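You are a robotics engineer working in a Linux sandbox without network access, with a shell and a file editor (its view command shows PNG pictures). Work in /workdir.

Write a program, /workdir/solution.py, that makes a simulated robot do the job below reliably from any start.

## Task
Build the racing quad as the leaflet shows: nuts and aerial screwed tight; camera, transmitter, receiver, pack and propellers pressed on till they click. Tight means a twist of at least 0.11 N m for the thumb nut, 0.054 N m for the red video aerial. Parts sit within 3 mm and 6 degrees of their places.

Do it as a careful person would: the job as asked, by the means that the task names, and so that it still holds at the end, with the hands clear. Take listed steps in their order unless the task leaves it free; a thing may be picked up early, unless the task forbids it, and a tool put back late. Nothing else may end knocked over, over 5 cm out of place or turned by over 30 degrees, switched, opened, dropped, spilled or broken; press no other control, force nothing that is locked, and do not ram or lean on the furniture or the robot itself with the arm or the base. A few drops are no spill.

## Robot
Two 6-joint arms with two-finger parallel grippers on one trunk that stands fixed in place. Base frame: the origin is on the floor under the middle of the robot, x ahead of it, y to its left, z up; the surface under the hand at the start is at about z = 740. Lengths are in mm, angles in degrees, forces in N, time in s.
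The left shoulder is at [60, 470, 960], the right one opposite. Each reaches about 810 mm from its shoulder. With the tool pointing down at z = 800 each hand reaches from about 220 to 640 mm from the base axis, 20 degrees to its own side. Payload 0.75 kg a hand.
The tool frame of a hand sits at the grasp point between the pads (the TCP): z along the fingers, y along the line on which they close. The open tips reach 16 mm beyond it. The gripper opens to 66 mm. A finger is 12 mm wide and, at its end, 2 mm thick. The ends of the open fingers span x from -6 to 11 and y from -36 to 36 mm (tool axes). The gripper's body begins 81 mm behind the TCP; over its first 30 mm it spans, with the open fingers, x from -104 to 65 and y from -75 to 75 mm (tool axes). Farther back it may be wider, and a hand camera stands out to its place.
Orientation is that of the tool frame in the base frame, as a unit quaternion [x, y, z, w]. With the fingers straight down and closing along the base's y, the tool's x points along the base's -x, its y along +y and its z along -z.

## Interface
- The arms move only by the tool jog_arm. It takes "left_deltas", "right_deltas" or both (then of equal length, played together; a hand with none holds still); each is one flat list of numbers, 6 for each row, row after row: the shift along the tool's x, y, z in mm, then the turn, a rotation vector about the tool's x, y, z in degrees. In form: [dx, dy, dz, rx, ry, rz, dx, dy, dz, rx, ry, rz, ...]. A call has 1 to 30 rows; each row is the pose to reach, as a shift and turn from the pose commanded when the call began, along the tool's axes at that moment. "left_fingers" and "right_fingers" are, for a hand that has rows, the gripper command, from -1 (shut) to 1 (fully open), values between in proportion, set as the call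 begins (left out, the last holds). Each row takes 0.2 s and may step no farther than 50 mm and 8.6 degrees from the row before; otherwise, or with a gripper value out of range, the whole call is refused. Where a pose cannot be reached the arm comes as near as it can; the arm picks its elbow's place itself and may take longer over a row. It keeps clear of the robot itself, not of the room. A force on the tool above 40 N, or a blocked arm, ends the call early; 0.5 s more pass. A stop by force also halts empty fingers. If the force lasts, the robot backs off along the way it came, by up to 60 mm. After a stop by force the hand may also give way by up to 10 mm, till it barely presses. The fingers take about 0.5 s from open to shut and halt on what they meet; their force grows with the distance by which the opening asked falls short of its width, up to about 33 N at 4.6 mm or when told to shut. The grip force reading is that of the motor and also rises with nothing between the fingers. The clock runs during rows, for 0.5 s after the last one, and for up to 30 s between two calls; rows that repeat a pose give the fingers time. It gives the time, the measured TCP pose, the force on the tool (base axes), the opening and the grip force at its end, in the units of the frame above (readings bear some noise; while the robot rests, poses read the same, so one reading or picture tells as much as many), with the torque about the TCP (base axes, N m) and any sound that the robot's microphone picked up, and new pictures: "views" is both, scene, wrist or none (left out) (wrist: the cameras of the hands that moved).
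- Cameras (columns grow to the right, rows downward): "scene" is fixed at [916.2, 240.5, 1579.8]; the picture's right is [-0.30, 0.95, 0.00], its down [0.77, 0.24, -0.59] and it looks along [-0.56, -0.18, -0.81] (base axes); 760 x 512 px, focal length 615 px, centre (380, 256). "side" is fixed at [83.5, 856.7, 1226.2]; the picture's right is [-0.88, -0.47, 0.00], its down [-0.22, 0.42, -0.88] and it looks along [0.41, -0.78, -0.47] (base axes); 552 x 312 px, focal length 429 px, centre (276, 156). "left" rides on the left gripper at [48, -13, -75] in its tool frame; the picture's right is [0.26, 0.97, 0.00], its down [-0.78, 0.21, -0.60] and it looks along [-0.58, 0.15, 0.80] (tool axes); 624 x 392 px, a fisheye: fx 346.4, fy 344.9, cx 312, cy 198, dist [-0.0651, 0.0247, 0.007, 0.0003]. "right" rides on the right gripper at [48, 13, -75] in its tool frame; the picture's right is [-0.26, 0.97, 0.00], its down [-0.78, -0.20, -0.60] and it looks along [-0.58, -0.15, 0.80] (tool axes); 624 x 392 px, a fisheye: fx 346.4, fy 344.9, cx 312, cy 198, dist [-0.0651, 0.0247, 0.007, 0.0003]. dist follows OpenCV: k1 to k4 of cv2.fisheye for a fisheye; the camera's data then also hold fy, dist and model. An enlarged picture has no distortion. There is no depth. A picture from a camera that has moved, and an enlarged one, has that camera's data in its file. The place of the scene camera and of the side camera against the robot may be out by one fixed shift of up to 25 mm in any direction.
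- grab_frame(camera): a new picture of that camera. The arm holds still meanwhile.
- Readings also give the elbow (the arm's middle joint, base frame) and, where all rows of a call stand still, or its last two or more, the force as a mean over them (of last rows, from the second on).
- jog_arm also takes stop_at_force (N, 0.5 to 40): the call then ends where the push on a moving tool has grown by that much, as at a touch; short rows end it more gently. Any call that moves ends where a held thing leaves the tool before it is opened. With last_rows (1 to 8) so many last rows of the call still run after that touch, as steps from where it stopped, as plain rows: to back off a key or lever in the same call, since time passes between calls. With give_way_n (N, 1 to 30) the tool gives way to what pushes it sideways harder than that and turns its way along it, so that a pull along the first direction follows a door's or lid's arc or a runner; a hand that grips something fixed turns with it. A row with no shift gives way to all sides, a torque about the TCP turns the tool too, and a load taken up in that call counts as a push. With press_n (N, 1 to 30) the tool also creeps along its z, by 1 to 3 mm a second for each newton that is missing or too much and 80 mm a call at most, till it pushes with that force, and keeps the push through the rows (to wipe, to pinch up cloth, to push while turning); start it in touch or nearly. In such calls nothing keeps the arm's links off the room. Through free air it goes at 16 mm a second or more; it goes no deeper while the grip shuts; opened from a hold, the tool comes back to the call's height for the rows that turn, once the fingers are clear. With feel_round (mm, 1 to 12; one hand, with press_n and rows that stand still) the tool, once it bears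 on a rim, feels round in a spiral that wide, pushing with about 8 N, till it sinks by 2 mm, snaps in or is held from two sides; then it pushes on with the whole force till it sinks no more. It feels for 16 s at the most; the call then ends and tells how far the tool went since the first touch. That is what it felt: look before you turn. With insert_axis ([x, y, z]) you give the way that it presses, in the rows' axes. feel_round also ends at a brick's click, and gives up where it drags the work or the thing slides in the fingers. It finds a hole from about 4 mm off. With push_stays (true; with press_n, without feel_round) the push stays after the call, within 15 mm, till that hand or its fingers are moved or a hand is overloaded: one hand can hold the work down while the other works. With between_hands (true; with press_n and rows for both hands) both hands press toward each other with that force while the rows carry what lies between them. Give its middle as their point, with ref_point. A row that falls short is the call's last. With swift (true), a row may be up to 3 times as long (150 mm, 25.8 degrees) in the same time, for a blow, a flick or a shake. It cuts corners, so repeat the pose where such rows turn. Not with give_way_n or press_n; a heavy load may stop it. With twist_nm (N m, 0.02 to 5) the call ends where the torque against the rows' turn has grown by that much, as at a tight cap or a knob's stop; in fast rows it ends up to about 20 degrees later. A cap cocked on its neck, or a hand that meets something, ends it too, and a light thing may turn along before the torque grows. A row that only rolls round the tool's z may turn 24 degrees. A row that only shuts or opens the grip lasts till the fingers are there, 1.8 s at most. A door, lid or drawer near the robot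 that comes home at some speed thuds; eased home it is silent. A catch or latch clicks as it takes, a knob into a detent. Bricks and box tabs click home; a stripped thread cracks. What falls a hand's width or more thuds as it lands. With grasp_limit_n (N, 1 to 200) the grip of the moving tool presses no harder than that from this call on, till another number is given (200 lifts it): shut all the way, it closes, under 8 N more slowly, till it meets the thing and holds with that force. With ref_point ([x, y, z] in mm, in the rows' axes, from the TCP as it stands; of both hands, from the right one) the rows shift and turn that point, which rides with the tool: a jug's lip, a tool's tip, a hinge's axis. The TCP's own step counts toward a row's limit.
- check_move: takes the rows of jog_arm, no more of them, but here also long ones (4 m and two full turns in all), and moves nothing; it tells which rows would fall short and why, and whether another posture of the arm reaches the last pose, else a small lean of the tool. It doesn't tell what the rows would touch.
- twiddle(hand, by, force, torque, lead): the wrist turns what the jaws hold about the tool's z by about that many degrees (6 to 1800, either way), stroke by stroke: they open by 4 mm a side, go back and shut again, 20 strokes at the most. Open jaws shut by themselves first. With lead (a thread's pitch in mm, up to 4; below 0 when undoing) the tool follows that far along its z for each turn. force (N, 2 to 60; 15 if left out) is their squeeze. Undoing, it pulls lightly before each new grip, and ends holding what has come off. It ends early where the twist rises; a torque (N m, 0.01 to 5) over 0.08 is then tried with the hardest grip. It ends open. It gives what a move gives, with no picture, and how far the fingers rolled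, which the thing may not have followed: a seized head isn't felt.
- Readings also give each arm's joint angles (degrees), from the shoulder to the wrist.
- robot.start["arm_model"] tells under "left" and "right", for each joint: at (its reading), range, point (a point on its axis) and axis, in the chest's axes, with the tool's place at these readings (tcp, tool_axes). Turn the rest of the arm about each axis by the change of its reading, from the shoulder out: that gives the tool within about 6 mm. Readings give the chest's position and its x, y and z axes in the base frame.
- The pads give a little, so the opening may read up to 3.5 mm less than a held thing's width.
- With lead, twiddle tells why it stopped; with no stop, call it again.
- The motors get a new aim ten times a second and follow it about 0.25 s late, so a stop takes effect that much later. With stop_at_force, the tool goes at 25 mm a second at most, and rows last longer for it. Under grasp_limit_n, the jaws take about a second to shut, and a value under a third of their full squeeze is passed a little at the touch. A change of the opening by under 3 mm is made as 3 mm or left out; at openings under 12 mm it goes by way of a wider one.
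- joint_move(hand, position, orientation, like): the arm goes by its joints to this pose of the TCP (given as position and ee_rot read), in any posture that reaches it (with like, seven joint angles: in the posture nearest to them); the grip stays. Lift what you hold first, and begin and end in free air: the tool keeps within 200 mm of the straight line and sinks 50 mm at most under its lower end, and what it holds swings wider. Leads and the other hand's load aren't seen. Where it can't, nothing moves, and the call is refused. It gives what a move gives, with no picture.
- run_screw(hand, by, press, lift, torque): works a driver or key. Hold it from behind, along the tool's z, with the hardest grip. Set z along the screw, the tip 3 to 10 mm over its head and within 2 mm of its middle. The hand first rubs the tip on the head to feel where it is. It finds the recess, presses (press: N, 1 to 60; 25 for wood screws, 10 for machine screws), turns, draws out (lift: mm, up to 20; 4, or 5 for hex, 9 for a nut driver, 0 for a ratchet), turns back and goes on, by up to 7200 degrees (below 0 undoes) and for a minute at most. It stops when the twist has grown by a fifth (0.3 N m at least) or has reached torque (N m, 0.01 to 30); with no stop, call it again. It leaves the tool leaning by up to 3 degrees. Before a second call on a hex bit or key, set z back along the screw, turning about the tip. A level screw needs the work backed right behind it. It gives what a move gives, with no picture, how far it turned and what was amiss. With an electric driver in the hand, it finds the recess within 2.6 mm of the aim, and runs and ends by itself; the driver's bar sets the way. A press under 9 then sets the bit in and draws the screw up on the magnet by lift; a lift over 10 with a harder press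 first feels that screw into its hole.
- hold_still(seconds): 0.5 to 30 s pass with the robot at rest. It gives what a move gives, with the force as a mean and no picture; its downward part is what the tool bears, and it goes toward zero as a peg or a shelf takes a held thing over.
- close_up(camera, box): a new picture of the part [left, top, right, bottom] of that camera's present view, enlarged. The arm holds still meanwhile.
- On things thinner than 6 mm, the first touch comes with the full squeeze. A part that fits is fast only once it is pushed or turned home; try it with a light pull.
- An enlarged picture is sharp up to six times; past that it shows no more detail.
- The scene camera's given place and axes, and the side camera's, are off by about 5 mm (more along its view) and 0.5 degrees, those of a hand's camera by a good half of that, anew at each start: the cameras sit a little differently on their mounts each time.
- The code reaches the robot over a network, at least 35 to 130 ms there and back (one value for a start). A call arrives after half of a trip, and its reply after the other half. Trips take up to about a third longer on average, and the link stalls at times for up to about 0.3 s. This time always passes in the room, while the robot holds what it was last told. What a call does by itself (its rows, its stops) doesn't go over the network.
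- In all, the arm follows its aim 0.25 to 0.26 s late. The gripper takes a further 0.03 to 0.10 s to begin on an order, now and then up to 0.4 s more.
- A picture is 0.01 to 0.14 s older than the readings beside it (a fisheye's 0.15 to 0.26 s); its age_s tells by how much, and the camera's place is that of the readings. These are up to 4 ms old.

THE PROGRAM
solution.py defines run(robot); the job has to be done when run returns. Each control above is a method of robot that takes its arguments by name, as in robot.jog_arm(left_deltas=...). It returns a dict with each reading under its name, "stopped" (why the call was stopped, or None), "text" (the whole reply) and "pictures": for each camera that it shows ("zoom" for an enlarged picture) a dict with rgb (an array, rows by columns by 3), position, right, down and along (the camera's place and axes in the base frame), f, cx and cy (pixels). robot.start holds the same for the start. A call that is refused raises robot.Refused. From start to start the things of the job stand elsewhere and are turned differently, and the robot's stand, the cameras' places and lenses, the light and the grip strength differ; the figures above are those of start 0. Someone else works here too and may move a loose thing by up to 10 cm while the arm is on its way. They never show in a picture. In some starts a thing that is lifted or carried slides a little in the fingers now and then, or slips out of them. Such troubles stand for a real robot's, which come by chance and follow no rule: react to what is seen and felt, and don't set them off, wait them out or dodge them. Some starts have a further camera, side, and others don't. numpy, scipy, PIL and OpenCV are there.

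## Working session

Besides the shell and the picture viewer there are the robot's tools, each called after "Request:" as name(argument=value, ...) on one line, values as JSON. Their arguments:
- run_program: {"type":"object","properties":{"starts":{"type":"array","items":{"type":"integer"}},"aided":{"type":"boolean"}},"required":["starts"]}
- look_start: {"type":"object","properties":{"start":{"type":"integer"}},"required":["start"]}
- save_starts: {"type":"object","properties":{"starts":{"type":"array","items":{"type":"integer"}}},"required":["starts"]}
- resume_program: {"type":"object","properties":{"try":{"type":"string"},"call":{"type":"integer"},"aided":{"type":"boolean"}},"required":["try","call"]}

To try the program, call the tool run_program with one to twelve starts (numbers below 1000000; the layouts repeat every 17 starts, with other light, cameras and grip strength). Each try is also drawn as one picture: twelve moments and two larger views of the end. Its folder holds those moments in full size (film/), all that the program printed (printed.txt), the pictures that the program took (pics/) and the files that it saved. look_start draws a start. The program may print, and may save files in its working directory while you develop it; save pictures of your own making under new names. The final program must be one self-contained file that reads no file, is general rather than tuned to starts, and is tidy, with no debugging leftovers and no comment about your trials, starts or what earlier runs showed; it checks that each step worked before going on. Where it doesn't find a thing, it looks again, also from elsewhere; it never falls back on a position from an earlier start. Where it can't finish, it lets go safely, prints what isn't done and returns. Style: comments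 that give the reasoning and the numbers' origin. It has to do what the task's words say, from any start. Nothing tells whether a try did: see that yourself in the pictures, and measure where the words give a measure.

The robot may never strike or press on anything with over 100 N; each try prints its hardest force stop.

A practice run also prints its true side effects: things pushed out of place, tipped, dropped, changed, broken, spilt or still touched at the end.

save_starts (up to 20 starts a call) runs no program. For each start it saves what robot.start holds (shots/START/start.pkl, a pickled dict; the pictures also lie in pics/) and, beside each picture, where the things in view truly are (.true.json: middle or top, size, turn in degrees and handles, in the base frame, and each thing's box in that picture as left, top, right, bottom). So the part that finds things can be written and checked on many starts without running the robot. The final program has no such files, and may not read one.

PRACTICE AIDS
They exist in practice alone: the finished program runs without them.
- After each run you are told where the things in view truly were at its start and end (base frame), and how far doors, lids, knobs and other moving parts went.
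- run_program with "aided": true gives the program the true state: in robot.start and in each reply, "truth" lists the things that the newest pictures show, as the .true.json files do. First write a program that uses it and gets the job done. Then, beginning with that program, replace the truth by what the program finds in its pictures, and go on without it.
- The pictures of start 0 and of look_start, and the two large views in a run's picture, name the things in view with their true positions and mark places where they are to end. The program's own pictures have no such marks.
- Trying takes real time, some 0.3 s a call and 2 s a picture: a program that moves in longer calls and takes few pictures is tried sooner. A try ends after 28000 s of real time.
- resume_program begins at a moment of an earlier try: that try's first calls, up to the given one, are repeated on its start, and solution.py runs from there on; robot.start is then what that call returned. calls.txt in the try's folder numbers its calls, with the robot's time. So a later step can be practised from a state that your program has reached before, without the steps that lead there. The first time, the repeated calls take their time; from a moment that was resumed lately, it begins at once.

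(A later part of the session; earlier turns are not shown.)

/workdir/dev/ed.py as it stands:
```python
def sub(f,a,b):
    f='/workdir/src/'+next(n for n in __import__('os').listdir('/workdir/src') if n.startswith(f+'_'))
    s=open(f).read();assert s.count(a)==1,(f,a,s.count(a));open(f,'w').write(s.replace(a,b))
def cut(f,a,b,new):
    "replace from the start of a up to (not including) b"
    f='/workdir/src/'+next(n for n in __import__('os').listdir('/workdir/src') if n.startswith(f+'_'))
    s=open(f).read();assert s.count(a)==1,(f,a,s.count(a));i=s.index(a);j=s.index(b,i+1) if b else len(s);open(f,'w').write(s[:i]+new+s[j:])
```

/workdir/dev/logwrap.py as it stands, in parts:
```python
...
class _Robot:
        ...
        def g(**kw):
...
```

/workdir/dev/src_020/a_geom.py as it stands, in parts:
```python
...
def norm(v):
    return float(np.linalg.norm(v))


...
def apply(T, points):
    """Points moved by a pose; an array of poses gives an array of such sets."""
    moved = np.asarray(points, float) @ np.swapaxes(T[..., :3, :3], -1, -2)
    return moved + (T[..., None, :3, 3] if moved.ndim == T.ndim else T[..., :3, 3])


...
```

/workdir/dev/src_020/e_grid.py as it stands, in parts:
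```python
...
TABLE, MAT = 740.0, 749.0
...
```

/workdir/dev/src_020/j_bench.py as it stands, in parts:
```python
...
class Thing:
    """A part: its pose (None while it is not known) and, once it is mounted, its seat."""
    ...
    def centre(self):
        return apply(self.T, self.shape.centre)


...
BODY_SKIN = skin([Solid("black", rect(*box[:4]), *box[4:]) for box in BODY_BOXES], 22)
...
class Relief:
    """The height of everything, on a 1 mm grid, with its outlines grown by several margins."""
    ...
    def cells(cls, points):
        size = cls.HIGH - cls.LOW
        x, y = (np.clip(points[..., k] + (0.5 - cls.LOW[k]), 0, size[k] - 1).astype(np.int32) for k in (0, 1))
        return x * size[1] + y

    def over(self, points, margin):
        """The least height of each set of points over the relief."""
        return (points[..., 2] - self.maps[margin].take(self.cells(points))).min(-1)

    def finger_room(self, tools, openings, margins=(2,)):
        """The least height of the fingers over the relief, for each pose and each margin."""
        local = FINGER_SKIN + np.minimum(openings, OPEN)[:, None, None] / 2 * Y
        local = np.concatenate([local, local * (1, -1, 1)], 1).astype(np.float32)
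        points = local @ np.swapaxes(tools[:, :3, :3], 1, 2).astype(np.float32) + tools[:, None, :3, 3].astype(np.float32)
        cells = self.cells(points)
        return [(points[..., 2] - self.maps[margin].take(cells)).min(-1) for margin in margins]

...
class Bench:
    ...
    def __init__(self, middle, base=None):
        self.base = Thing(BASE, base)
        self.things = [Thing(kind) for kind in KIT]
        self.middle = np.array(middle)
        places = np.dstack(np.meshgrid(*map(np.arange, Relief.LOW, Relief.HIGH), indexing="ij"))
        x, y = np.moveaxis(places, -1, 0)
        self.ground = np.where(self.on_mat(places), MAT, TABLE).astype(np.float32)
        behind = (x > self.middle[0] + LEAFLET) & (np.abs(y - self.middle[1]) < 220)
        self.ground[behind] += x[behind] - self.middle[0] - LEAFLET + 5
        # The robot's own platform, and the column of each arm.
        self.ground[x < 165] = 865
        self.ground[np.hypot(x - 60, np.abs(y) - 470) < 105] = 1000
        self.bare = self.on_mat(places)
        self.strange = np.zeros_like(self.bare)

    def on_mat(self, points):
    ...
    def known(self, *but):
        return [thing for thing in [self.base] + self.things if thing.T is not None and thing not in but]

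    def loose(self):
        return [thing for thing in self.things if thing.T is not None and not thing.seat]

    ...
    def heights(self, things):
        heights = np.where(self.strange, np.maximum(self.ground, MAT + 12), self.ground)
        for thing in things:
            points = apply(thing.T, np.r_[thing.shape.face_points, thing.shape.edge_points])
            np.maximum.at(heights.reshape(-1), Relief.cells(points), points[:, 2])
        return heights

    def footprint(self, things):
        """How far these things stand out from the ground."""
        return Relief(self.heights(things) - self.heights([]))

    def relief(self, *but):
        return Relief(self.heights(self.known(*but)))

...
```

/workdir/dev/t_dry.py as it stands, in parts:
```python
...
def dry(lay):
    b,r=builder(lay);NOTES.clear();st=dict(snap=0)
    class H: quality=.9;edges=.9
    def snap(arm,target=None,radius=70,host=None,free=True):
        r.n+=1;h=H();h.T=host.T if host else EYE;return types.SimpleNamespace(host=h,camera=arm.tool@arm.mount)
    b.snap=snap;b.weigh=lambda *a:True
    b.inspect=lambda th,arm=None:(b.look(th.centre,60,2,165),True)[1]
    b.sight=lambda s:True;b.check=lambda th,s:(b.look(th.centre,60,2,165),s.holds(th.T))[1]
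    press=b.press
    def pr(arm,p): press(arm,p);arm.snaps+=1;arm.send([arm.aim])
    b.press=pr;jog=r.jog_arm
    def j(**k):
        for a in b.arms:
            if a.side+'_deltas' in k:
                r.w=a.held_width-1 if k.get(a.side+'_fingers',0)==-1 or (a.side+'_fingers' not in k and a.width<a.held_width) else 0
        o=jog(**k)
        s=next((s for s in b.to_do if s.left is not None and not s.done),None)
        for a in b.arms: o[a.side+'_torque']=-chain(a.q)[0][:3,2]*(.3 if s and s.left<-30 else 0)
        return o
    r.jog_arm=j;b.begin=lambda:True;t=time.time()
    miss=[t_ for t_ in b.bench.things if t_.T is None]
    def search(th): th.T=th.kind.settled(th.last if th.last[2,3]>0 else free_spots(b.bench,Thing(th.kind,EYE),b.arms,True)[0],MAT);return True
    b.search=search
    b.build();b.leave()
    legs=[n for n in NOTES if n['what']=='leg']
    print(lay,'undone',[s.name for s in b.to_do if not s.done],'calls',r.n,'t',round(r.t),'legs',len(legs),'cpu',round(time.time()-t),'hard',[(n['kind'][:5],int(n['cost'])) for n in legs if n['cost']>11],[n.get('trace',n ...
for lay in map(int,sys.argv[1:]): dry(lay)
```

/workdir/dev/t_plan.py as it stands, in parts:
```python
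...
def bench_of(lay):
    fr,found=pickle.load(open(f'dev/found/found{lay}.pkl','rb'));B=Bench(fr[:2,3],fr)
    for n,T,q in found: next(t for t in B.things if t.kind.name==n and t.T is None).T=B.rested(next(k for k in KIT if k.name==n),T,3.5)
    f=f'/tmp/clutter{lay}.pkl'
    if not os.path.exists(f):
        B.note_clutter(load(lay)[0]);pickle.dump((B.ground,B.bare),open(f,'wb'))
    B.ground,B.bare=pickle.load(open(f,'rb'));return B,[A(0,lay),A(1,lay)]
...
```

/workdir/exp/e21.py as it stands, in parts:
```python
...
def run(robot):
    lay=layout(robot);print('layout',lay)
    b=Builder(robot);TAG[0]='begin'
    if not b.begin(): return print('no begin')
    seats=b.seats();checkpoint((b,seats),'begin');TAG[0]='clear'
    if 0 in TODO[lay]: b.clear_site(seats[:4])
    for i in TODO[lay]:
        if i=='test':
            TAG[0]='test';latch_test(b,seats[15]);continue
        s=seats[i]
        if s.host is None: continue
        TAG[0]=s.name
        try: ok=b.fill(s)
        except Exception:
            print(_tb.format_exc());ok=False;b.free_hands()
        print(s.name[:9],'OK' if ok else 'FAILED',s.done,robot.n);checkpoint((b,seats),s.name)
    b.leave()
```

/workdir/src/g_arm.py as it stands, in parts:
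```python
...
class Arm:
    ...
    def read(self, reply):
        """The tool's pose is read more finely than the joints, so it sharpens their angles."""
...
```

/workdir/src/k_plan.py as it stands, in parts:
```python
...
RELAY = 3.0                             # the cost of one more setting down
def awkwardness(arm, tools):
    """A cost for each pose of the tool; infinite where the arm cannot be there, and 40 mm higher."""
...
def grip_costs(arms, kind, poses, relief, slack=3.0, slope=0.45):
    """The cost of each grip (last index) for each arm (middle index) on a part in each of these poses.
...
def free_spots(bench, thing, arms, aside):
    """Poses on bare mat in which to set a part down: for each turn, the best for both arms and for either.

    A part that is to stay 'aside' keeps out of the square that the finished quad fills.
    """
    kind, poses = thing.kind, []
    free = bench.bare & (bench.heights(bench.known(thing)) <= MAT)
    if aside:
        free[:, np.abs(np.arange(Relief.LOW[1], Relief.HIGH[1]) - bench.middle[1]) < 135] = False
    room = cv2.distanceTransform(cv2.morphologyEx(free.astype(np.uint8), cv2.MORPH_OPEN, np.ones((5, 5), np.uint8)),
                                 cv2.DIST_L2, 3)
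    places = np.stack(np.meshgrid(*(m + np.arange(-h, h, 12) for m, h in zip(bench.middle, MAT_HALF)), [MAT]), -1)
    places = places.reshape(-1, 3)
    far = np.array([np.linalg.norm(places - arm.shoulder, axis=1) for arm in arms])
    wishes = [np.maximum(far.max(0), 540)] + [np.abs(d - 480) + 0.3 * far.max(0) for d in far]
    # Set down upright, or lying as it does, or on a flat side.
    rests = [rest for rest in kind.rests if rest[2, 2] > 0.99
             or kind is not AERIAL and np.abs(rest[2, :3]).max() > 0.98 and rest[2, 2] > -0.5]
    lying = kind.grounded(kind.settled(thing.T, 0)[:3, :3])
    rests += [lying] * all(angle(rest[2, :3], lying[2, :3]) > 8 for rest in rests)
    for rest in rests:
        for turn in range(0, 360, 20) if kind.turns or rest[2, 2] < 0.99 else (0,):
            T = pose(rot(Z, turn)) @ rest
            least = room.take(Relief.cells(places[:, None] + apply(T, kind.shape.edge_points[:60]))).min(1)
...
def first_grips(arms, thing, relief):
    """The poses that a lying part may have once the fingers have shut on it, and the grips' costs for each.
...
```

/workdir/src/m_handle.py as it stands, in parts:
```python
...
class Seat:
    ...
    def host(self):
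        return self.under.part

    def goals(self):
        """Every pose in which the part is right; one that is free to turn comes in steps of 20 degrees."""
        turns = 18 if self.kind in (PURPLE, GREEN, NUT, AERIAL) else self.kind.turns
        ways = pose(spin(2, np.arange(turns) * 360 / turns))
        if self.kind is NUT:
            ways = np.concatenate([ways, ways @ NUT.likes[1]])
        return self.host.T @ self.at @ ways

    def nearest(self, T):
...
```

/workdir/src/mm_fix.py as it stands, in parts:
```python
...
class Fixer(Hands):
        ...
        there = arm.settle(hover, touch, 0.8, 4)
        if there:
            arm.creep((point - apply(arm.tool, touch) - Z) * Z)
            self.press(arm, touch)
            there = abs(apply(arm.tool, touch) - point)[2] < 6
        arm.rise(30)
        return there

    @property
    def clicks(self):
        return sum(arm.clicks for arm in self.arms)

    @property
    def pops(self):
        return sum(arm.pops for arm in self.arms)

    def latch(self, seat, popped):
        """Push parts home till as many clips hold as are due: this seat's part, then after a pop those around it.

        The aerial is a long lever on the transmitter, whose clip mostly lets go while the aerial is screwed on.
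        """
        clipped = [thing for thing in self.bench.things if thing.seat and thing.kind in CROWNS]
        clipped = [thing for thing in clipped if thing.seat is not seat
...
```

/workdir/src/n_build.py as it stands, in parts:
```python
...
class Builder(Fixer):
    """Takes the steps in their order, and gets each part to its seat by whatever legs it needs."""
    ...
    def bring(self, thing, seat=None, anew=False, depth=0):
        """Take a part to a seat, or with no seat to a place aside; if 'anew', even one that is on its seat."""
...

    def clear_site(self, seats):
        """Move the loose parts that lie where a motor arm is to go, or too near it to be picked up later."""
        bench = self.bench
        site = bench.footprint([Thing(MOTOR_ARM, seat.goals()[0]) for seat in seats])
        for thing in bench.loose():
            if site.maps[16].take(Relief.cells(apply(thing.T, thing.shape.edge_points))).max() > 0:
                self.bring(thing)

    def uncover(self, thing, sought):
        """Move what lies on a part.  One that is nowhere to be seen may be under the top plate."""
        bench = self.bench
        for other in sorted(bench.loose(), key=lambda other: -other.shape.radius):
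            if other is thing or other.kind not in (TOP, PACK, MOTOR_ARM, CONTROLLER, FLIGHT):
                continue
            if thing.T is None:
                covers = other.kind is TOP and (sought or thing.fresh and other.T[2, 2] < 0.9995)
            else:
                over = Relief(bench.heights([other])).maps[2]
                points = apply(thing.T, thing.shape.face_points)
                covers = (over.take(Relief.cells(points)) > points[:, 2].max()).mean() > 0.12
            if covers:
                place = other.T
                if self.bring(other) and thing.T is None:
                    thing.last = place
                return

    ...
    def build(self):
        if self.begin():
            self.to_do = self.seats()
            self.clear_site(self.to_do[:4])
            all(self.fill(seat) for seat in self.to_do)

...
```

```bash
cd /workdir && cat src/l_look.py src/i_kit.py; sed -n 1,45p dev/t_fix.py; cat /tmp/d2.txt
```

```text
# ============================================================================
# Getting about and looking: the survey, close looks, and the search for what
# is not where it was.
# ============================================================================
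DOWN = np.diag([-1.0, 1, -1])           # the fingers down, the camera on the side away from the robot
# For each picture of an arm's survey: its aim from the mat's middle (y to the arm's own side),
# its distance, and how far it looks aside from the shoulder's line and off the vertical.
SURVEY = [(-150, 380, 290, -10, 22), (-30, 320, 300, 50, 32), (100, 380, 300, 10, 25), (100, 190, 310, 20, 28),
          (-30, 230, 290, -50, 30), (-150, 190, 290, 25, 22), (-150, 0, 300, -15, 25), (-30, 90, 300, 35, 32),
          (90, 10, 320, 0, 30)]


def mat_in_scene(data):
    """Roughly the middle of the mat: where a rectangle of its size is bluer than the wood around."""
    picture = Picture(data, pose(np.array([data[k] for k in ("right", "down", "along")]).T, data["position"]))
    places = np.dstack(np.meshgrid(np.arange(160, 820, 4.0), np.arange(-680, 680, 4.0), [MAT], indexing="ij"))
    pixels = picture.project(places)[0]
    red, green, blue = np.moveaxis(lookup(picture.rgb.astype(np.float32), pixels), -1, 0)
    seen = (picture.inside(pixels) & (green > 70)).astype(np.float32)
    tint = np.clip((blue - red) / (green + 20), -0.4, 0.1) * seen
    inner, outer = (np.array([cv2.boxFilter(layer, -1, tuple(int(n) for n in (MAT_HALF[::-1] + rim) / 2), normalize=False)
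                              for layer in (tint, seen)]) for rim in (0, 36))
    contrast = inner[0] / (inner[1] + 50) - (outer - inner)[0] / ((outer - inner)[1] + 50)
    contrast[(np.abs(places[..., :2] - (480, 0)) > (110, 200)).any(-1)] = -np.inf
    return places.reshape(-1, 3)[contrast.argmax(), :2]


def widened(covariance, lever):
    """The covariance of a pose anew for a point so far away."""
    return carry(lever) @ covariance @ carry(lever).T


class Lookout:
    """Both arms and the bench: it moves the hands about and keeps track of the parts."""

    def __init__(self, robot):
        self.arms = [Arm(robot, "left"), Arm(robot, "right")]
        self.bench = Bench(mat_in_scene(robot.start["pictures"]["scene"]))
        self.parked = set()

    # ---------------------------------------------------------------- travel
    def park(self, arm):
        """Up and back beside its own shoulder, where the other arm never comes."""
        if arm not in self.parked:
            self._go(arm, arm.joints(pose(DOWN, (300, 430 * arm.sign, 1040))), 0)
            self.parked.add(arm)

    def travel(self, arm, goal, opening=None):
        if leeway(goal) < -1:
            return False
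        for other in self.arms:
            if other is not arm:
                self.park(other)
        self.parked.discard(arm)
        return self._go(arm, goal, 3, opening)

    def _go(self, arm, goal, rest, opening=None):
        """Go on after a stop, unless it was for a part that slipped out."""
        for _ in range(3):
            if self._cross(arm, goal, rest, opening):
                return True
            if not arm.reply["stopped"] or arm.held and not arm.holding:
                break
        return False

    def _cross(self, arm, goal, rest, opening):
        """By the joints, and as low as is safe: straight up at both ends, then the shoulder raised if need be."""
        relief = self.bench.relief(arm.held)
        load = apply(arm.in_hand, arm.held.shape.edge_points[:150]) if arm.held else None
        width = max(arm.width, opening or 0)

        def lift(q):
            ways = [arm.joints(shift(0, 0, height) @ arm.tool_at(q)) for height in (15, 30, 45, 60)]
            ways = np.array([q] + [way for way in ways if leeway(way) > 0])
            clear = relief.passes(arm.calibration.tool(ways), width, load)
            return list(ways[:clear.argmax() + 1 if clear.any() else None])

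        up, down = lift(arm.q), lift(goal)[::-1]
        for raised in (0, 2, 4, 6, 9, 12, 16, 20):
            across = np.linspace(up[-1], down[0], 30) - raised * np.eye(6)[1]
            if relief.passes(arm.calibration.tool(across), width, load).all():
                break
        options = {} if opening is None else {arm.side + "_fingers": 2 * opening / OPEN - 1}
        return arm.follow(up[1:] + [across[0], across[-1]] + down, 26 if arm.held else 38, rest, **options)

    def viewpoint(self, arm, target, distance, wish=None, earlier=()):
        """Joint angles for a picture of the target: along the wish, or else unlike the earlier pictures."""
        ray = unit((-0.42, 0.13 * arm.sign, 0.9))       # it passes well clear of the open fingers
        turn, dip, roll = (a.ravel() for a in np.meshgrid(
            np.arange(0, 360, 15), (20, 26, 32, 39, 47, 55), np.arange(-135, 181, 45)))
        R = spin(2, turn) @ spin(1, -dip) @ spin(2, roll) @ DOWN @ align(ray, Z)
        tools = pose(R, target - R @ (arm.mount[:3, 3] + distance * ray))
        q = arm.calibration.joints(tools, 0)
        cost = np.abs(q - arm.q).max(1) / 90 + (np.maximum(15 - leeway(q), 0) / 10) ** 2
        if wish is None:
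            # Straight down, the lamps glare in the parts' tops.
            cost += ((dip - 30) / 16) ** 2
            for picture in earlier:
                apart = np.degrees(np.arccos(np.clip(R @ ray @ unit(target - picture.camera[:3, 3]), -1, 1)))
                cost += (np.maximum(45 - apart, 0) / 14) ** 2
        else:
            cost += 150 * (1 - R @ ray @ wish) + np.abs(roll) / 90
        order = np.argsort(np.where(leeway(q) > 5, cost, np.inf))[:min(200, (leeway(q) > 5).sum())]
        order = order[self.bench.relief().passes(tools[order], OPEN)] if len(order) else order
        return arm.joints(tools[order[0]]) if len(order) else None

    # ------------------------------------------------------------ calibration
    def measure_fingers(self, arm):
        """The camera sits a little off its given place; the fingers in its picture tell by how much.

        By touch, the fingers are 2.8 mm farther along the line of sight than their outline suggests.
        """
        arm.fingers(22)
        arm.send([arm.aim] * 3)
        picture = arm.zoom(apply(arm.tool, (0, 0, 5)), 55)
        picture.camera, picture.blockers = EYE, []
        pair = Shape([s for side in (-1, 1) for s in finger(side, arm.width).solids[:2]], 1)
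        only = pair.edge_points[:, 2] > -20
        found = fit(pair, inv(arm.mount), [picture], belief(0.4, 2.5), 5, most=1000, only=only)
        if found.edges > 0.4:
            arm.calibration.mount = inv(found.T @ shift(-2, 0.5 * arm.sign, 1.9))
        return found.edges > 0.4

    def survey(self, arm):
        """Pictures of this arm's half of the bench."""
        pictures = []
        for x, y, distance, aside, dip in SURVEY:
            target = np.r_[self.bench.middle + (x, y * arm.sign), MAT]
            wish = rot(Z, heading(target - arm.shoulder) + aside * arm.sign) @ rot(Y, -dip) @ -Z
            q = self.viewpoint(arm, target, distance, wish)
            if q is not None and self.travel(arm, q, OPEN):
                pictures.append(arm.zoom())
        return pictures

    def calibrate(self, arm, pictures):
        """Learn the arm's errors from the grid in its first pictures, and give these their true cameras."""
        calibration = arm.calibration
        for round_ in range(3):
            fixes = []
            for picture in pictures:
                picture.camera = calibration.tool(picture.q) @ arm.mount
                grid = Grid(picture)
                prior = np.linalg.inv(calibration.doubt(picture.q)) / (4 if round_ == 1 else 1)
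                found = grid.usable and (grid.track(picture.camera, prior) if round_ else grid.search(picture.camera))
                if found:
                    fixes.append((picture.q, found[0], np.linalg.inv(found[1] + belief(30, 100))))
                    picture.camera = found[0]
            if len(fixes) < 4:
                return False
            calibration.fixes = fixes
            calibration.learn(3) if round_ else calibration.begin()
        return True

    def begin(self):
        """Calibrate both arms, tie them together by the base plate, and find the parts."""
        pictures, bench = [], self.bench
        for arm in self.arms:
            mine = []
            for attempt in range(3):
                for x in (-20, 70):
                    q = self.viewpoint(arm, np.r_[bench.middle + (x, 150 * arm.sign), MAT], 260)
                    if attempt or q is None or self.travel(arm, q) and self.measure_fingers(arm):
                        break
                mine += self.survey(arm)
                wide = 70 + 60 * attempt
                found = self.calibrate(arm, mine) and find_all(
                    [BASE], mine, bench.middle - (wide + 60, wide), bench.middle + (wide + 60, wide), bench.on_mat, [])
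                if found:
                    break
            else:
                return False
            base = found[0][1].T
            if bench.base.T is None:
                self.bench = bench = Bench(base[:2, 3], base)
            # The grid leaves each arm's world in doubt by whole squares.
            step = np.r_[PITCH * np.round((bench.base.T - base)[:2, 3] / PITCH), 0]
            arm.calibration.shoulder = arm.calibration.shoulder + step
            for picture in mine:
                picture.camera = shift(step) @ picture.camera
            pictures += mine
        self.recognise(pictures, *bench.box)
        if len(bench.loose()) < len(KIT):
            pictures = self.sweep() + pictures[::2]
            self.recognise(pictures, *bench.box)
        bench.note_clutter(pictures)
        return True

    # ---------------------------------------------------------------- looking
    def snap(self, arm, target=None, radius=70.0, host=None, free=True):
        """A picture whose camera is placed by the grid, and then by the edges of a thing whose pose is known.

        'Free' pictures, taken with the hand touching nothing, also better the calibration.
        """
        picture = arm.zoom(target, radius)
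        doubt = arm.calibration.doubt(arm.q) * (2 if free else 9)
        grid = Grid(picture, self.bench.on_mat)
        found = grid.usable and grid.track(picture.camera, np.linalg.inv(doubt))
        if found:
            picture.camera, information = found
            doubt = np.linalg.inv(information + np.linalg.inv(doubt))
            if free:
                arm.calibration.fixes.append((arm.q, picture.camera, np.linalg.inv(information + belief(30, 100))))
                arm.calibration.learn(1)
        if host:
            held = [(arm.held.shape, picture.camera @ inv(arm.mount) @ arm.in_hand)] if arm.held else []
            others = nearby(host.shape, host.T, self.bench.others(host, arm.held)) + held
            doubt = widened(doubt, host.centre - picture.camera[:3, 3]) + np.linalg.inv(belief(0.3, 0.4))
            picture.host = fit(host.shape, host.T, [picture], np.linalg.inv(doubt), 2.5, others, 900)
            if picture.host.edges > 0.35:
                picture.camera = host.T @ inv(picture.host.T) @ picture.camera
        arm.truly(picture.camera)
        return picture

    def nearest(self, point):
        """The arm for a look at a point: the nearer one, or the one that is out if it is nearly as near."""
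        def effort(arm):
            return max(norm(point - arm.shoulder), 660) - 30 * (arm not in self.parked)

        return min((arm for arm in self.arms if not arm.held), key=effort)

    def look(self, target, radius, count, distance, earlier=(), arm=None, host=None):
        """So many pictures of a place, from different sides."""
        arm, pictures = arm or self.nearest(target), []
        for _ in range(count):
            for farther in (0, 40, 90):
                q = self.viewpoint(arm, target, distance + farther, earlier=[*earlier, *pictures])
                if q is not None:
                    break
            if q is not None and self.travel(arm, q, OPEN):
                pictures.append(self.snap(arm, target, radius, host))
        return pictures

    def recognise(self, pictures, low, high):
        """Check the loose parts that these pictures show within a box, and find those that are missing."""
        bench = self.bench
        for thing in bench.loose():
            points = apply(thing.T, thing.shape.face_points[:30])
            if (low < thing.centre[:2]).all() and (thing.centre[:2] < high).all() \
                    and sum(picture.shows(points).mean() for picture in pictures) > 1.5 \
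                    and not best_fit(thing.kind, [thing.T], pictures, bench.others(thing)):
                bench.lose(thing)
        missing = [thing for thing in bench.things if thing.T is None]
        for kind, found in find_all([thing.kind for thing in missing], pictures, low, high, bench.on_mat, bench.others()):
            thing = min((thing for thing in missing if thing.kind is kind and thing.T is None),
                        key=lambda thing: norm((thing.last - found.T)[:3, 3]))
            thing.T = bench.rested(kind, found.T, 3.5)
            bench.explain(thing)

    def inspect(self, thing, arm=None):
        """Measure a loose part from near by.  False if it is not there."""
        kind, pictures = thing.kind, []
        radius = max(thing.shape.radius + 20, 55)
        for count in (3 if kind.aliases[3:] else 2, 2):
            pictures += self.look(thing.centre, radius, count, max(165, 2.4 * radius), pictures, arm)
            others = self.bench.others(thing)
            found = pictures and best_fit(kind, [thing.T], pictures, others, True)
            if not found:
                found = pictures and find_all([kind], pictures, thing.centre[:2] - 70, thing.centre[:2] + 70,
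                                              self.bench.on_mat, others)
                found = found and found[0][1]
            if found and found.quality > 0.5:
                break
        if not found:
            self.bench.lose(thing)
            return False
        found = fit(thing.shape, found.T, pictures, belief(3, 1.5), 1.5, nearby(thing.shape, found.T, others), 900)
        thing.T = self.bench.rested(kind, found.T, 1.2)
        return True

    def search(self, thing):
        """Look for a part round its last place, on top of other things too, and then all over the bench."""
        bench, kind = self.bench, thing.kind
        low, high = bench.box
        last = apply(thing.last, thing.shape.centre)
        if last[2] > 0:
            pictures = []
            for dx, dy in ((0, 0), (-55, -55), (-55, 55), (55, 55), (55, -55)):
                target = np.r_[np.clip(last[:2] + (dx, dy), low + 50, high - 60), MAT]
                pictures += self.look(target, 200, 1, 250, pictures[-2:])
            self.recognise(pictures, np.maximum(last[:2] - 150, low), np.minimum(last[:2] + 150, high))
            if thing.T is None:
                pictures += self.look(np.r_[last[:2], MAT + 25], 110, 3, 190)
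                found = find_fallen(kind, thing.last, pictures, bench.on_mat, bench.others())
                note(what='fallen', q=found and found.quality, T=found and found.T)
                thing.T = found and found.T
        if thing.T is None:
            self.recognise(self.sweep(), low, high)
        return thing.T is not None

    def sweep(self):
        """Pictures of the whole bench, nearer than those of the survey."""
        pictures = []
        for arm in sorted(self.arms, key=lambda arm: arm in self.parked):
            for x, y in itertools.product((-150, -20, 100), (390, 280, 170, 50)):
                target = np.r_[self.bench.middle + (x, (440 - y if x == -20 else y) * arm.sign), MAT]
                pictures += self.look(target, 200, 1, 250, pictures[-2:], arm)
        return pictures


# ============================================================================
# The parts, and where each may be gripped.
# ============================================================================
FINGERS = {side: finger(side) for side in (-1, 1)}
PAD = np.array([2.5, 0, 12.0])          # the middle of what touches: 4 mm behind the tips, in the tool's frame


class Grips:
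    """All the ways to hold a shape: poses of the tool in the shape's frame, widths and costs.

    A row names the middle between two faces, their axis, their distance and a cost.
    The axis None stands for every diameter of something that is round about z.
    Each grip comes once more 2 mm shallower, for where the tips would meet the ground.
    """

    STEP = 10

    def __init__(self, shape, rows):
        tools, extras = [], []
        for (centre, axis, width, cost), shallow in itertools.product(rows, (0, 1)):
            for y in spin(2, np.arange(10 * shallow, 360, 20)) @ Y if axis is None else (axis, -axis):
                z = np.array([rot(y, a) @ (X if y[2] else Z) for a in range(5 * shallow, 360, self.STEP)])
                R = np.stack([np.cross(y, z), np.tile(y, (len(z), 1)), z], -1)
                tools.append(pose(R, centre - R @ (PAD + 2 * shallow * Z)))
                extras += [(width, cost + 0.6 * shallow)] * len(z)
        self.tools, (self.widths, self.costs) = np.concatenate(tools), np.array(extras, float).T
        points = np.r_[shape.face_points[:250], shape.vertices]
        self.costs[self._pinched(apply(inv(self.tools), points), self.widths[:, None])] = np.inf

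    @staticmethod
    def _pinched(points, widths):
        """Whether the fingers would close on something other than the faces, or the body meet the part."""
        x, y, z = np.moveaxis(points, -1, 0)
        cuts = np.array(FINGER_CUTS[::-1]).T
        x0, x1, y0 = (np.interp(z, cuts[0], column) for column in cuts[1:4])
        return ((z < 17) & (x > x0 - 1) & (x < x1 + 1) & (np.abs(y) - widths / 2 > y0 + 1.2) | (z < -55)).any(1)

    def rolled(self, steps):
        """For each grip, the index of the one that comes in so many steps farther round its axis."""
        count, index = 360 // self.STEP, np.arange(len(self.tools))
        return index - index % count + (index + steps) % count


BASE = Kind("base plate", base_plate(), "red", (0, 0, -3))
MOTOR_ARM = Kind("motor arm", motor_arm(), "red", (80, 0, 9), grips=[
    ((36, 0, 3), Y, 13.1, 0), ((62, 0, 3), Y, 13.1, 0.2), ((72, 0, 3), Y, 13.1, 0.4),
    ((MOTOR, 0, 16), None, 24.1, 1.5), ((62, 0, 3), Z, 6.5, 2)])
CONTROLLER = Kind("speed controller", speed_controller(), "green", (2, 0, 4.5), grips=[
    ((0, 0, 6), Y, 42, 0), ((6, 0, 5.5), X, 54, 1.5)])
FLIGHT = Kind("flight controller", flight_controller(), "blue", (0, 0, 4.5), grips=[
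    ((0, 0, 6), Y, 42.2, 0), ((0, 0, 5.5), X, 42, 1.5)])
CAMERA = Kind("camera", nose_camera(), "red", (-1, 0, 12), grips=[
    ((0, 0, 18), Y, 19, 0), ((0, 0, 12), Y, 19, 0.1), ((-4.45, 0, 15), X, 27.9, 0.6), ((0, 0, 12), Z, 24, 0.3)])
TRANSMITTER = Kind("transmitter", transmitter(), "gold", (0.5, 0, 8), grips=[
    ((0, 0, 11), Y, 24, 0), ((0, 0, 11), X, 22.2, 0), ((0, 0, 8), Y, 24, 0.1), ((0, 0, 8), X, 22.2, 0.1),
    ((SOCKET, 0, 23.5), None, 5.8, 2.5)])
TOP = Kind("top plate", top_plate(), "orange", (0, 0, 2), grips=[
    ((4, 0, 9.5), Y, 41.2, 0), ((0, 0, 2), Y, 56.2, 1), ((-12, 0, 9.5), Y, 41.2, 0.5), ((20, 0, 9.5), Y, 41.2, 0.5)])
NUT = Kind("thumb nut", thumb_nut(), "gold", (0, 0, 5.525), 0, True, grips=[((0, 0, 6.8), None, 13.8, 0)], least=0.57)
PACK = Kind("pack", race_pack(), "yellow", (0.5, 0, 13), grips=[
    ((0, 0, 18), Y, 34, 0), ((-16, 0, 18), Y, 34, 1), ((16, 0, 18), Y, 34, 1), ((0, 0, 13), Y, 34, 0.3),
    ((0, 0, 13), Z, 26, 0.3)])
RECEIVER = Kind("receiver", receiver(), "cream", (0, 0, 6), 4, grips=[((0, 0, 8), X, 22, 0), ((0, 0, 8), Y, 22, 0)])
AERIAL = Kind("aerial", aerial(), "red", (0, 0, 36), 0, grips=[((0, 0, 63), None, 18, 0)])
# Its head hides its foot from a camera that looks along it, within 16 degrees.
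AERIAL.grips.costs += 8 * (AERIAL.grips.tools[:, 2, :3] @ unit((48, 0, -75) - PAD) > np.cos(np.radians(16)))
PURPLE, GREEN = (Kind(colour + " propeller", propeller(colour, pitch), colour, (0, 0, 4.45), 2, True,
                      grips=[((0, 0, 6.3), X, 12.8, 0)]) for colour, pitch in (("purple", -21), ("green", 21)))
KIT = [TOP, PACK, AERIAL, FLIGHT, CONTROLLER, CAMERA, TRANSMITTER, RECEIVER] + 2 * [PURPLE, GREEN] \
    + 4 * [MOTOR_ARM, NUT]


exec(open('/workdir/dev/t_plan.py').read().split("THR=9")[0])
src=open('/workdir/dev/fake.py').read();g=globals();Rot=Rotation
exec(src[src.index('class Fake'):src.index("os.chdir")])
NOTES=[]
def note(**k): NOTES.append(k)
class F2(Fake):
    n=0;w=0
    def jog_arm(s,**k):
        s.n+=1;r=Fake.jog_arm(s,**k)
        for h in ('left','right'): r[h+'_grip_width']=max(r[h+'_grip_width'],s.w)
        return r
def builder(lay):
    B,A_=bench_of(lay);r=F2();b=Builder(r);b.bench=B
    for a,f in zip(b.arms,A_): a.calibration=f.calibration;a.calibration.x[33:36]=0
    b.snap=lambda *a,**k:None
    return b,r
def put(b,s):
    th=next(t for t in b.bench.things if t.kind is s.kind and not t.seat);th.T=s.goals()[0];th.seat=s;s.part=th;return th
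if __name__=='__main__':
  for lay in map(int,sys.argv[1:]):
    b,r=builder(lay);seats=b.seats();out=[];t0=time.time()
    for i,s in enumerate(seats):
        th=put(b,s)
        if s.way=='screw':
            th.seat=None;c=apply(s.host.T,s.at[:3,3])+THREADS[s.kind].height*Z;o=f'{s.name[:1]}{i}:'
            for L in (315,90):
                arm,tool,deg=b.stroke(th,c,L);o+=f'{arm.side[0]}{angle(tool[:3,2],-Z):.0f}/{deg:.0f},'
            if s.kind is AERIAL:
                keep=THREADS[AERIAL];THREADS[AERIAL]=keep._replace(height=9,width=11.8)
                arm,tool,deg=b.stroke(th,c-54*Z,315);o+=f'foot{arm.side[0]}{angle(tool[:3,2],-Z):.0f}/{deg:.0f}';THREADS[AERIAL]=keep
            out.append(o)
            if '-s' in os.environ.get('O',''):
                r.w=THREADS[s.kind].width-1;n,t=r.n,r.t;s.left=THREADS[s.kind].degrees;a=b.screw(th,s,False);c=s.left;b.screw(th,s,True);out[-1]+=f'({a},{c},{s.left},{r.n-n},{r.t-t:.0f}s)';r.w=0
            th.seat=s;th.T=s.goals()[0]
        if s.kind in CROWNS and '-p' in os.environ.get('O',''):
            pr=[];b.press=lambda arm,p:pr.append((arm.side[0],angle(arm.tool[:3,2],-Z),apply(inv(th.T),apply(arm.tool,p))));b.push(th,0)
            out.append(f'P{s.name[:3]}:'+(f'{pr[0][0]}{pr[0][1]:.0f}' if pr else 'NONE'))
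    print(lay,OFF[lay],' '.join(out),round(time.time()-t0),flush=True)
9 undone [] calls 1216 t 2644 legs 33 cpu 68 hard [('motor', 18), ('trans', 20), ('camer', 11), ('top p', 12)] []
10 undone [] calls 1070 t 2364 legs 31 cpu 40 hard [('trans', 15), ('camer', 11)] []
11 undone [] calls 1097 t 2401 legs 30 cpu 66 hard [('trans', 15), ('camer', 13), ('thumb', 12)] []
12 undone [] calls 1081 t 2365 legs 27 cpu 51 hard [('trans', 15)] []
13 undone [] calls 1118 t 2466 legs 29 cpu 63 hard [('trans', 20), ('trans', 15)] []
14 undone [] calls 1021 t 2321 legs 29 cpu 63 hard [('trans', 15)] []
15 undone [] calls 1156 t 2527 legs 29 cpu 54 hard [('fligh', 11), ('trans', 17)] []
16 undone [] calls 1157 t 2454 legs 28 cpu 58 hard [('trans', 13), ('pack', 21)] []
```

```bash
cd /workdir && cat /tmp/d1.txt | tail -1; cat dev/t_plan.py | head -30; cat > dev/t_dry2.py <<'E'
import sys
lays=sys.argv[1:];sys.argv=sys.argv[:1]
exec(open('/workdir/dev/t_dry.py').read())
_mr=Builder.make_room
def mr(s,thing,seat,depth):
    print('NOPLAN',thing.kind.name,'at',thing.centre.round(0),'up',thing.T[2,:3].round(2),'seat',seat and apply(seat.host.T,seat.at[:3,3]).round(0),'depth',depth)
    rel=s.bench.relief(thing);st,f=first_grips(s.arms,thing,rel);print('  first',f.min((0,2)),'last',seat and grip_costs(s.arms,thing.kind,seat.goals(),rel,.5).min((0,2)))
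    print('  near',[(o.kind.name[:6],o.centre.round(0).tolist(),bool(o.seat)) for o in s.bench.known(thing) if norm(o.centre-thing.centre)<90],flush=True)
    im=np.clip((s.bench.heights(s.bench.known())-738)*5,0,255).astype(np.uint8);c=(thing.centre[:2]-Relief.LOW).astype(int);cv2.circle(im,(int(c[1]),int(c[0])),25,255);cv2.imwrite(f'/workdir/pics/np{lay}.png',im[200:750])
    raise SystemExit
Builder.make_room=mr
for lay in map(int,lays):
    try: dry(lay)
    except SystemExit: pass
E
(python3 dev/t_dry2.py 0 > /tmp/e1.txt 2>&1 & python3 dev/t_dry2.py 5 1 > /tmp/e2.txt 2>&1; wait); cat /tmp/e1.txt /tmp/e2.txt; tail -1 /tmp/d1.txt
```

```text
8 undone [] calls 1115 t 2468 legs 28 cpu 70 hard [('trans', 17)] ['top plate', 'top plate', 'top plate']
exec(open('/workdir/dev/t_find.py').read().split("if __name__")[0])
class A:
    def __init__(s,k,lay):
        s.side=('left','right')[k];s.shoulder=np.array([60,470.*(1-2*k),960]);s.mount=S[lay]['mount'][k];s.calibration=Calibration(s.shoulder,s.mount);s.calibration.x=S[lay]['x'][k]
def bench_of(lay):
    fr,found=pickle.load(open(f'dev/found/found{lay}.pkl','rb'));B=Bench(fr[:2,3],fr)
    for n,T,q in found: next(t for t in B.things if t.kind.name==n and t.T is None).T=B.rested(next(k for k in KIT if k.name==n),T,3.5)
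    f=f'/tmp/clutter{lay}.pkl'
    if not os.path.exists(f):
        B.note_clutter(load(lay)[0]);pickle.dump((B.ground,B.bare),open(f,'wb'))
    B.ground,B.bare=pickle.load(open(f,'rb'));return B,[A(0,lay),A(1,lay)]
THR=9
def yaws(T,n=24): return T@pose(spin(2,np.arange(n)*360/n))
def steps(B):
    b=B.base.T
    for sx,sy in SIGNS: yield MOTOR_ARM,(b@pose(rot(Z,heading((sx,sy))),(sx*STACK,sy*STACK,0)))[None]
    for k,p in ((CONTROLLER,(0,0,5)),(FLIGHT,(0,0,14)),(TRANSMITTER,(TAIL_SEAT,0,0)),(CAMERA,(NOSE_SEAT,0,0)),(TOP,(0,0,29))): yield k,(b@shift(p))[None]
    for sx,sy in SIGNS: G=yaws(b@shift(sx*POST_X,sy*POST_Y,32),1);yield NUT,np.r_[G,G@NUT.likes[1]]
    yield RECEIVER,yaws(b@shift(-50,0,32),4)
    yield PACK,(b@shift(4,0,32))[None]
    yield AERIAL,yaws(b@shift(76.8,0,18),1)
    for sx,sy in SIGNS: yield PURPLE if sx==sy else GREEN,yaws(b@shift(sx*82.4,sy*82.4,22.1))
if __name__=='__main__':
  for lay in map(int,sys.argv[1:]):
    B,arms=bench_of(lay);t0=time.time();out=[]
    for kind,goals in steps(B):
        C=[t for t in B.things if t.kind is kind and t.T is not None and t.seat is None]
        if not C: out.append(kind.name[:5]+' unseen');continue
        th=min(C,key=lambda t:norm(t.centre-goals[0][:3,3]));txt=''
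        for leg in range(5):
NOPLAN thumb nut at [605. -14. 755.] up [-0. -0.  1.] seat [534. 121. 789.] depth 0
  first [inf inf] last [0.1 inf]
  near [('receiv', [616.0, 59.0, 756.0], False)]
NOPLAN thumb nut at [594.  13. 755.] up [-0.  0.  1.] seat [534.  61. 789.] depth 0
  first [inf inf] last [0.85 3.09]
  near [('transm', [552.0, 40.0, 770.0], True), ('thumb ', [534.0, 19.0, 794.0], True), ('motor ', [531.0, -11.0, 767.0], True)]
NOPLAN top plate at [398.  56. 763.] up [-0.06 -0.23  0.97] seat None depth 0
  first [0.46 0.53] last None
  near []
8 undone [] calls 1115 t 2468 legs 28 cpu 70 hard [('trans', 17)] ['top plate', 'top plate', 'top plate']
```

```bash
cd /workdir && python3 -c "
import cv2,numpy as np
a=[cv2.imread(f'pics/np{k}.png',0) for k in (0,5,1)]
cv2.imwrite('pics/m.png',np.vstack([x[30:520,150:1200] for x in a]))"
```

```text
(no output)
```

View /workdir/pics/m.png

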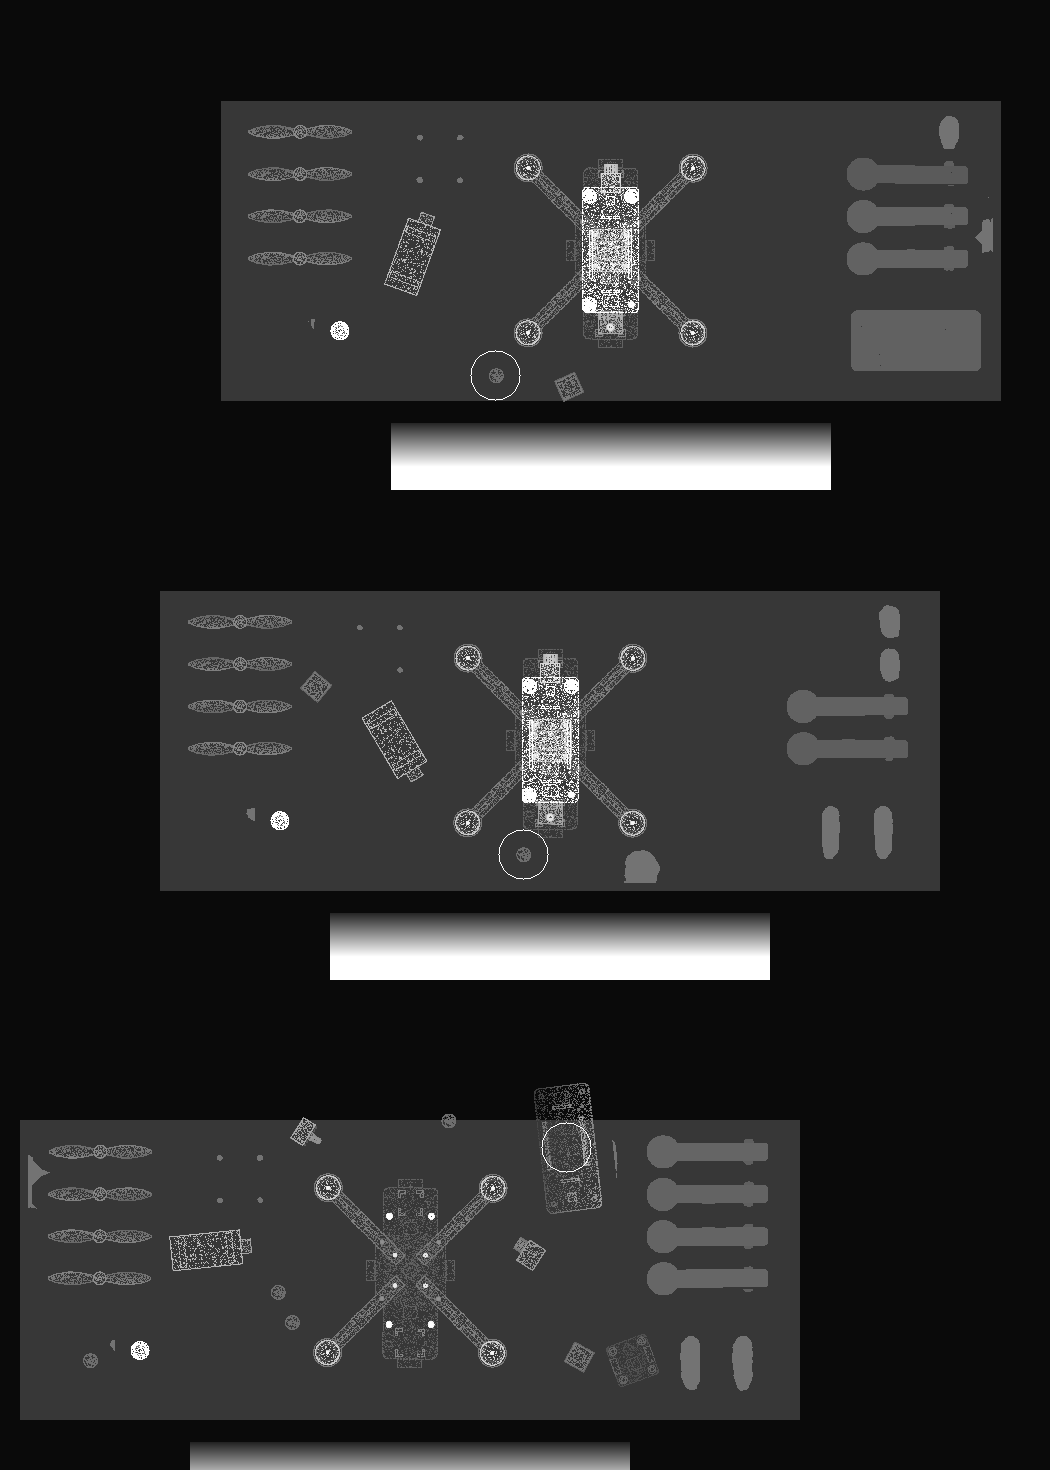

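```bash
cd /workdir && grep -n "FINGER_CUTS\|BODY_BOXES" -A3 src/c_models.py | head -40; cat > dev/t_why.py <<'E'
exec(open('/workdir/dev/t_plan.py').read().split("THR=9")[0])
for lay,p in ((0,(605,-14)),(5,(594,13)),(0,(616,59))):
    B,arms=bench_of(lay);th=min(B.loose(),key=lambda t:norm(t.centre[:2]-p));rel=B.relief(th);g=th.kind.grips
    tools=th.T@g.tools;ok=(tools[:,2,2]<-.3)&np.isfinite(g.costs)
    print(lay,th.kind.name,th.centre,'first',first_grips(arms,th,rel)[1].min((0,2)),'low',first_grips(arms,th,Relief(B.heights(B.known(th))-2))[1].min((0,2)))
    for a in arms:
        c=awkwardness(a,tools[ok]);i=np.nonzero(ok)[0][np.isfinite(c)];c=c[np.isfinite(c)]
        if not len(i): print(' none');continue
        room=rel.finger_room(tools[i],g.widths[i]+6)[0];body=rel.over(apply(tools[i].astype(np.float32),BODY_SKIN),7);lean=np.degrees(np.arccos(-tools[i,2,2]))
        for k in np.argsort(lean)[:6]: print(' ',a.side,'lean %.0f cost %.1f room %.1f body %.0f'%(lean[k],c[k],room[k],body[k]),'xz',tools[i[k],2,0].round(2))
E
python3 dev/t_why.py
```

```text
126:FINGER_CUTS = [(16, -2.3, 7.3, -0.3, 1.05), (-22, -17.9, 14.6, 4, 18), (-32, -22.5, 18, 5, 22),
127-               (-44, -28, 27, 6.5, 25), (-70, -26, 24, 7, 25)]
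128-# The rail, the small camera, the motor, the housing behind it and the wrist: ranges of x, y and z.
129:BODY_BOXES = [(-24, 32, -77, 77, -98, -68), (30, 68, -27, 27, -90, -64), (-42, 28, -28, 28, -132, -90),
130-              (-108, -40, -28, 28, -138, -88), (-38, 38, -38, 38, -225, -130)]
131-
132-
--
137:    return Shape([Solid("black", cut(b), b[0], a[0], cut(a)) for a, b in zip(FINGER_CUTS, FINGER_CUTS[1:])], 1)
138-
139-
0 thumb nut [605.25 -14.14 754.53] first [ inf 6.56] low [ inf 6.56]
 none
  right lean 45 cost 3.2 room -2.0 body 1 xz 0.71
  right lean 45 cost 4.8 room 2.0 body 7 xz -0.71
  right lean 45 cost 2.7 room -2.0 body 1 xz 0.71
  right lean 50 cost 3.5 room -6.6 body -14 xz 0.77
  right lean 50 cost 5.7 room -2.0 body 5 xz -0.77
  right lean 60 cost 4.5 room -18.2 body -39 xz 0.87
5 thumb nut [594.24  13.17 754.53] first [5.14  inf] low [4.79  inf]
  left lean 35 cost 1.6 room -0.7 body -6 xz 0.57
  left lean 35 cost 1.2 room 1.8 body 20 xz 0.57
  left lean 35 cost 2.3 room -1.7 body -5 xz -0.57
  left lean 35 cost 1.2 room -10.9 body 1 xz 0.57
  left lean 35 cost 2.3 room 2.4 body -2 xz -0.57
  left lean 40 cost 1.7 room -2.1 body -20 xz 0.64
  right lean 65 cost 4.9 room -9.4 body -76 xz 0.91
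  right lean 65 cost 9.3 room -3.9 body -30 xz -0.91
0 receiver [616.31  58.65 755.5 ] first [4.38  inf] low [4.18  inf]
  left lean 45 cost 1.9 room 3.2 body -7 xz 0.71
  left lean 45 cost 3.8 room 3.2 body 8 xz -0.71
  left lean 50 cost 2.2 room -0.1 body -21 xz 0.77
  left lean 50 cost 4.5 room 1.8 body -2 xz -0.77
  left lean 55 cost 2.5 room -2.9 body -33 xz 0.82
  left lean 55 cost 5.3 room 2.9 body -5 xz -0.82
 none
```

```bash
cd /workdir && cat dev/ed.py && cat > /tmp/p.py <<'E'
exec(open('/workdir/dev/ed.py').read())
sub('k','''    A part that is to stay 'aside' keeps out of the square that the finished quad fills.
''','''    A part that is to stay 'aside' keeps off the quad's site, and if it can, out of the strip that the quad fills.
''')
sub('k','''    free = bench.bare & (bench.heights(bench.known(thing)) <= MAT)
    if aside:
        free[:, np.abs(np.arange(Relief.LOW[1], Relief.HIGH[1]) - bench.middle[1]) < 135] = False
''','''    free = bench.bare & (bench.heights(bench.known(thing)) <= MAT) & ~(bench.site & aside)
''')
sub('k','''    wishes = [np.maximum(far.max(0), 540)] + [np.abs(d - 480) + 0.3 * far.max(0) for d in far]
''','''    wishes = np.array([np.maximum(far.max(0), 540)] + [np.abs(d - 480) + 0.3 * far.max(0) for d in far])
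    wishes += 6 * aside * np.maximum(145 + kind.shape.radius / 2 - np.abs(places[:, 1] - bench.middle[1]), 0)
''')
sub('j','''        self.strange = np.zeros_like(self.bare)
''','''        self.strange, self.site = np.zeros_like(self.bare), np.zeros_like(self.bare)
''')
sub('m','''    def goals(self):
''','''    @property
    def place(self):
        """Where the part will be, even if its host is not there yet."""
        return (self.host.T if self.host else self.under.place) @ self.at

    def goals(self):
''')
sub('m','''        return self.host.T @ self.at @ ways
''','''        return self.place @ ways
''')
cut('n','    def clear_site(self','    def uncover(','''    def clear_site(self):
        """Move the loose parts that lie where a motor arm is to go, or that the growing quad would shut in."""
        bench = self.bench
        quad = [bench.base] + [Thing(seat.kind, seat.place) for seat in self.to_do]
        bench.site = bench.footprint(quad[1:5]).maps[16] > 0
        for thing in bench.loose():
            turn = max(k for k, part in enumerate(quad) if part.kind is thing.kind)
            if thing.T is not None:
                now, then = (first_grips(self.arms, thing, Relief(bench.heights(quad[:k])))[1].min() for k in (1, turn))
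                if then > now + RELAY or bench.site.take(Relief.cells(apply(thing.T, thing.shape.edge_points))).any():
                    self.bring(thing)

''')
sub('n','self.clear_site(self.to_do[:4])','self.clear_site()')
E
python3 /tmp/p.py && grep -n "seat.host.T, seat.at" src/*.py | head; sed -i 's/if 0 in TODO\[lay\]: b.clear_site(seats\[:4\])/b.to_do=seats\n    if 0 in TODO[lay]: b.clear_site()/' exp/e21.py && sed -i "s/'legs',len(legs),/'legs',len(legs),'aside',[n['kind'][:5] for n in legs if not n['seat']],/" dev/t_dry.py && (python3 dev/t_dry.py 0 1 > /tmp/d1.txt 2>&1 & python3 dev/t_dry.py 5 8 > /tmp/d2.txt 2>&1; wait); cat /tmp/d1.txt /tmp/d2.txt
```

```text
def sub(f,a,b):
    f='/workdir/src/'+next(n for n in __import__('os').listdir('/workdir/src') if n.startswith(f+'_'))
    s=open(f).read();assert s.count(a)==1,(f,a,s.count(a));open(f,'w').write(s.replace(a,b))
def cut(f,a,b,new):
    "replace from the start of a up to (not including) b"
    f='/workdir/src/'+next(n for n in __import__('os').listdir('/workdir/src') if n.startswith(f+'_'))
    s=open(f).read();assert s.count(a)==1,(f,a,s.count(a));i=s.index(a);j=s.index(b,i+1) if b else len(s);open(f,'w').write(s[:i]+new+s[j:])
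src/mm_fix.py:58:        centre = apply(seat.host.T, seat.at[:3, 3]) + thread.height * Z
src/n_build.py:68:        places = [thing.centre] + ([apply(seat.host.T, seat.at[:3, 3])] if seat else [])
0 undone [] calls 1157 t 2566 legs 34 aside ['pack', 'fligh', 'trans', 'recei', 'thumb', 'pack'] cpu 52 hard [('trans', 14), ('thumb', 11)] ['thumb nut']
1 undone [] calls 1184 t 2595 legs 33 aside ['fligh', 'camer', 'camer', 'camer'] cpu 67 hard [('motor', 14), ('motor', 12), ('speed', 12), ('trans', 16), ('purpl', 15), ('purpl', 11)] ['top plate', 'top plate', 'top plate']
5 undone [] calls 1105 t 2424 legs 29 aside ['recei', 'thumb', 'top p'] cpu 48 hard [('trans', 11), ('camer', 13)] []
8 undone [] calls 1115 t 2468 legs 28 aside ['speed', 'motor', 'motor'] cpu 76 hard [('trans', 17)] ['top plate', 'top plate', 'top plate']
```

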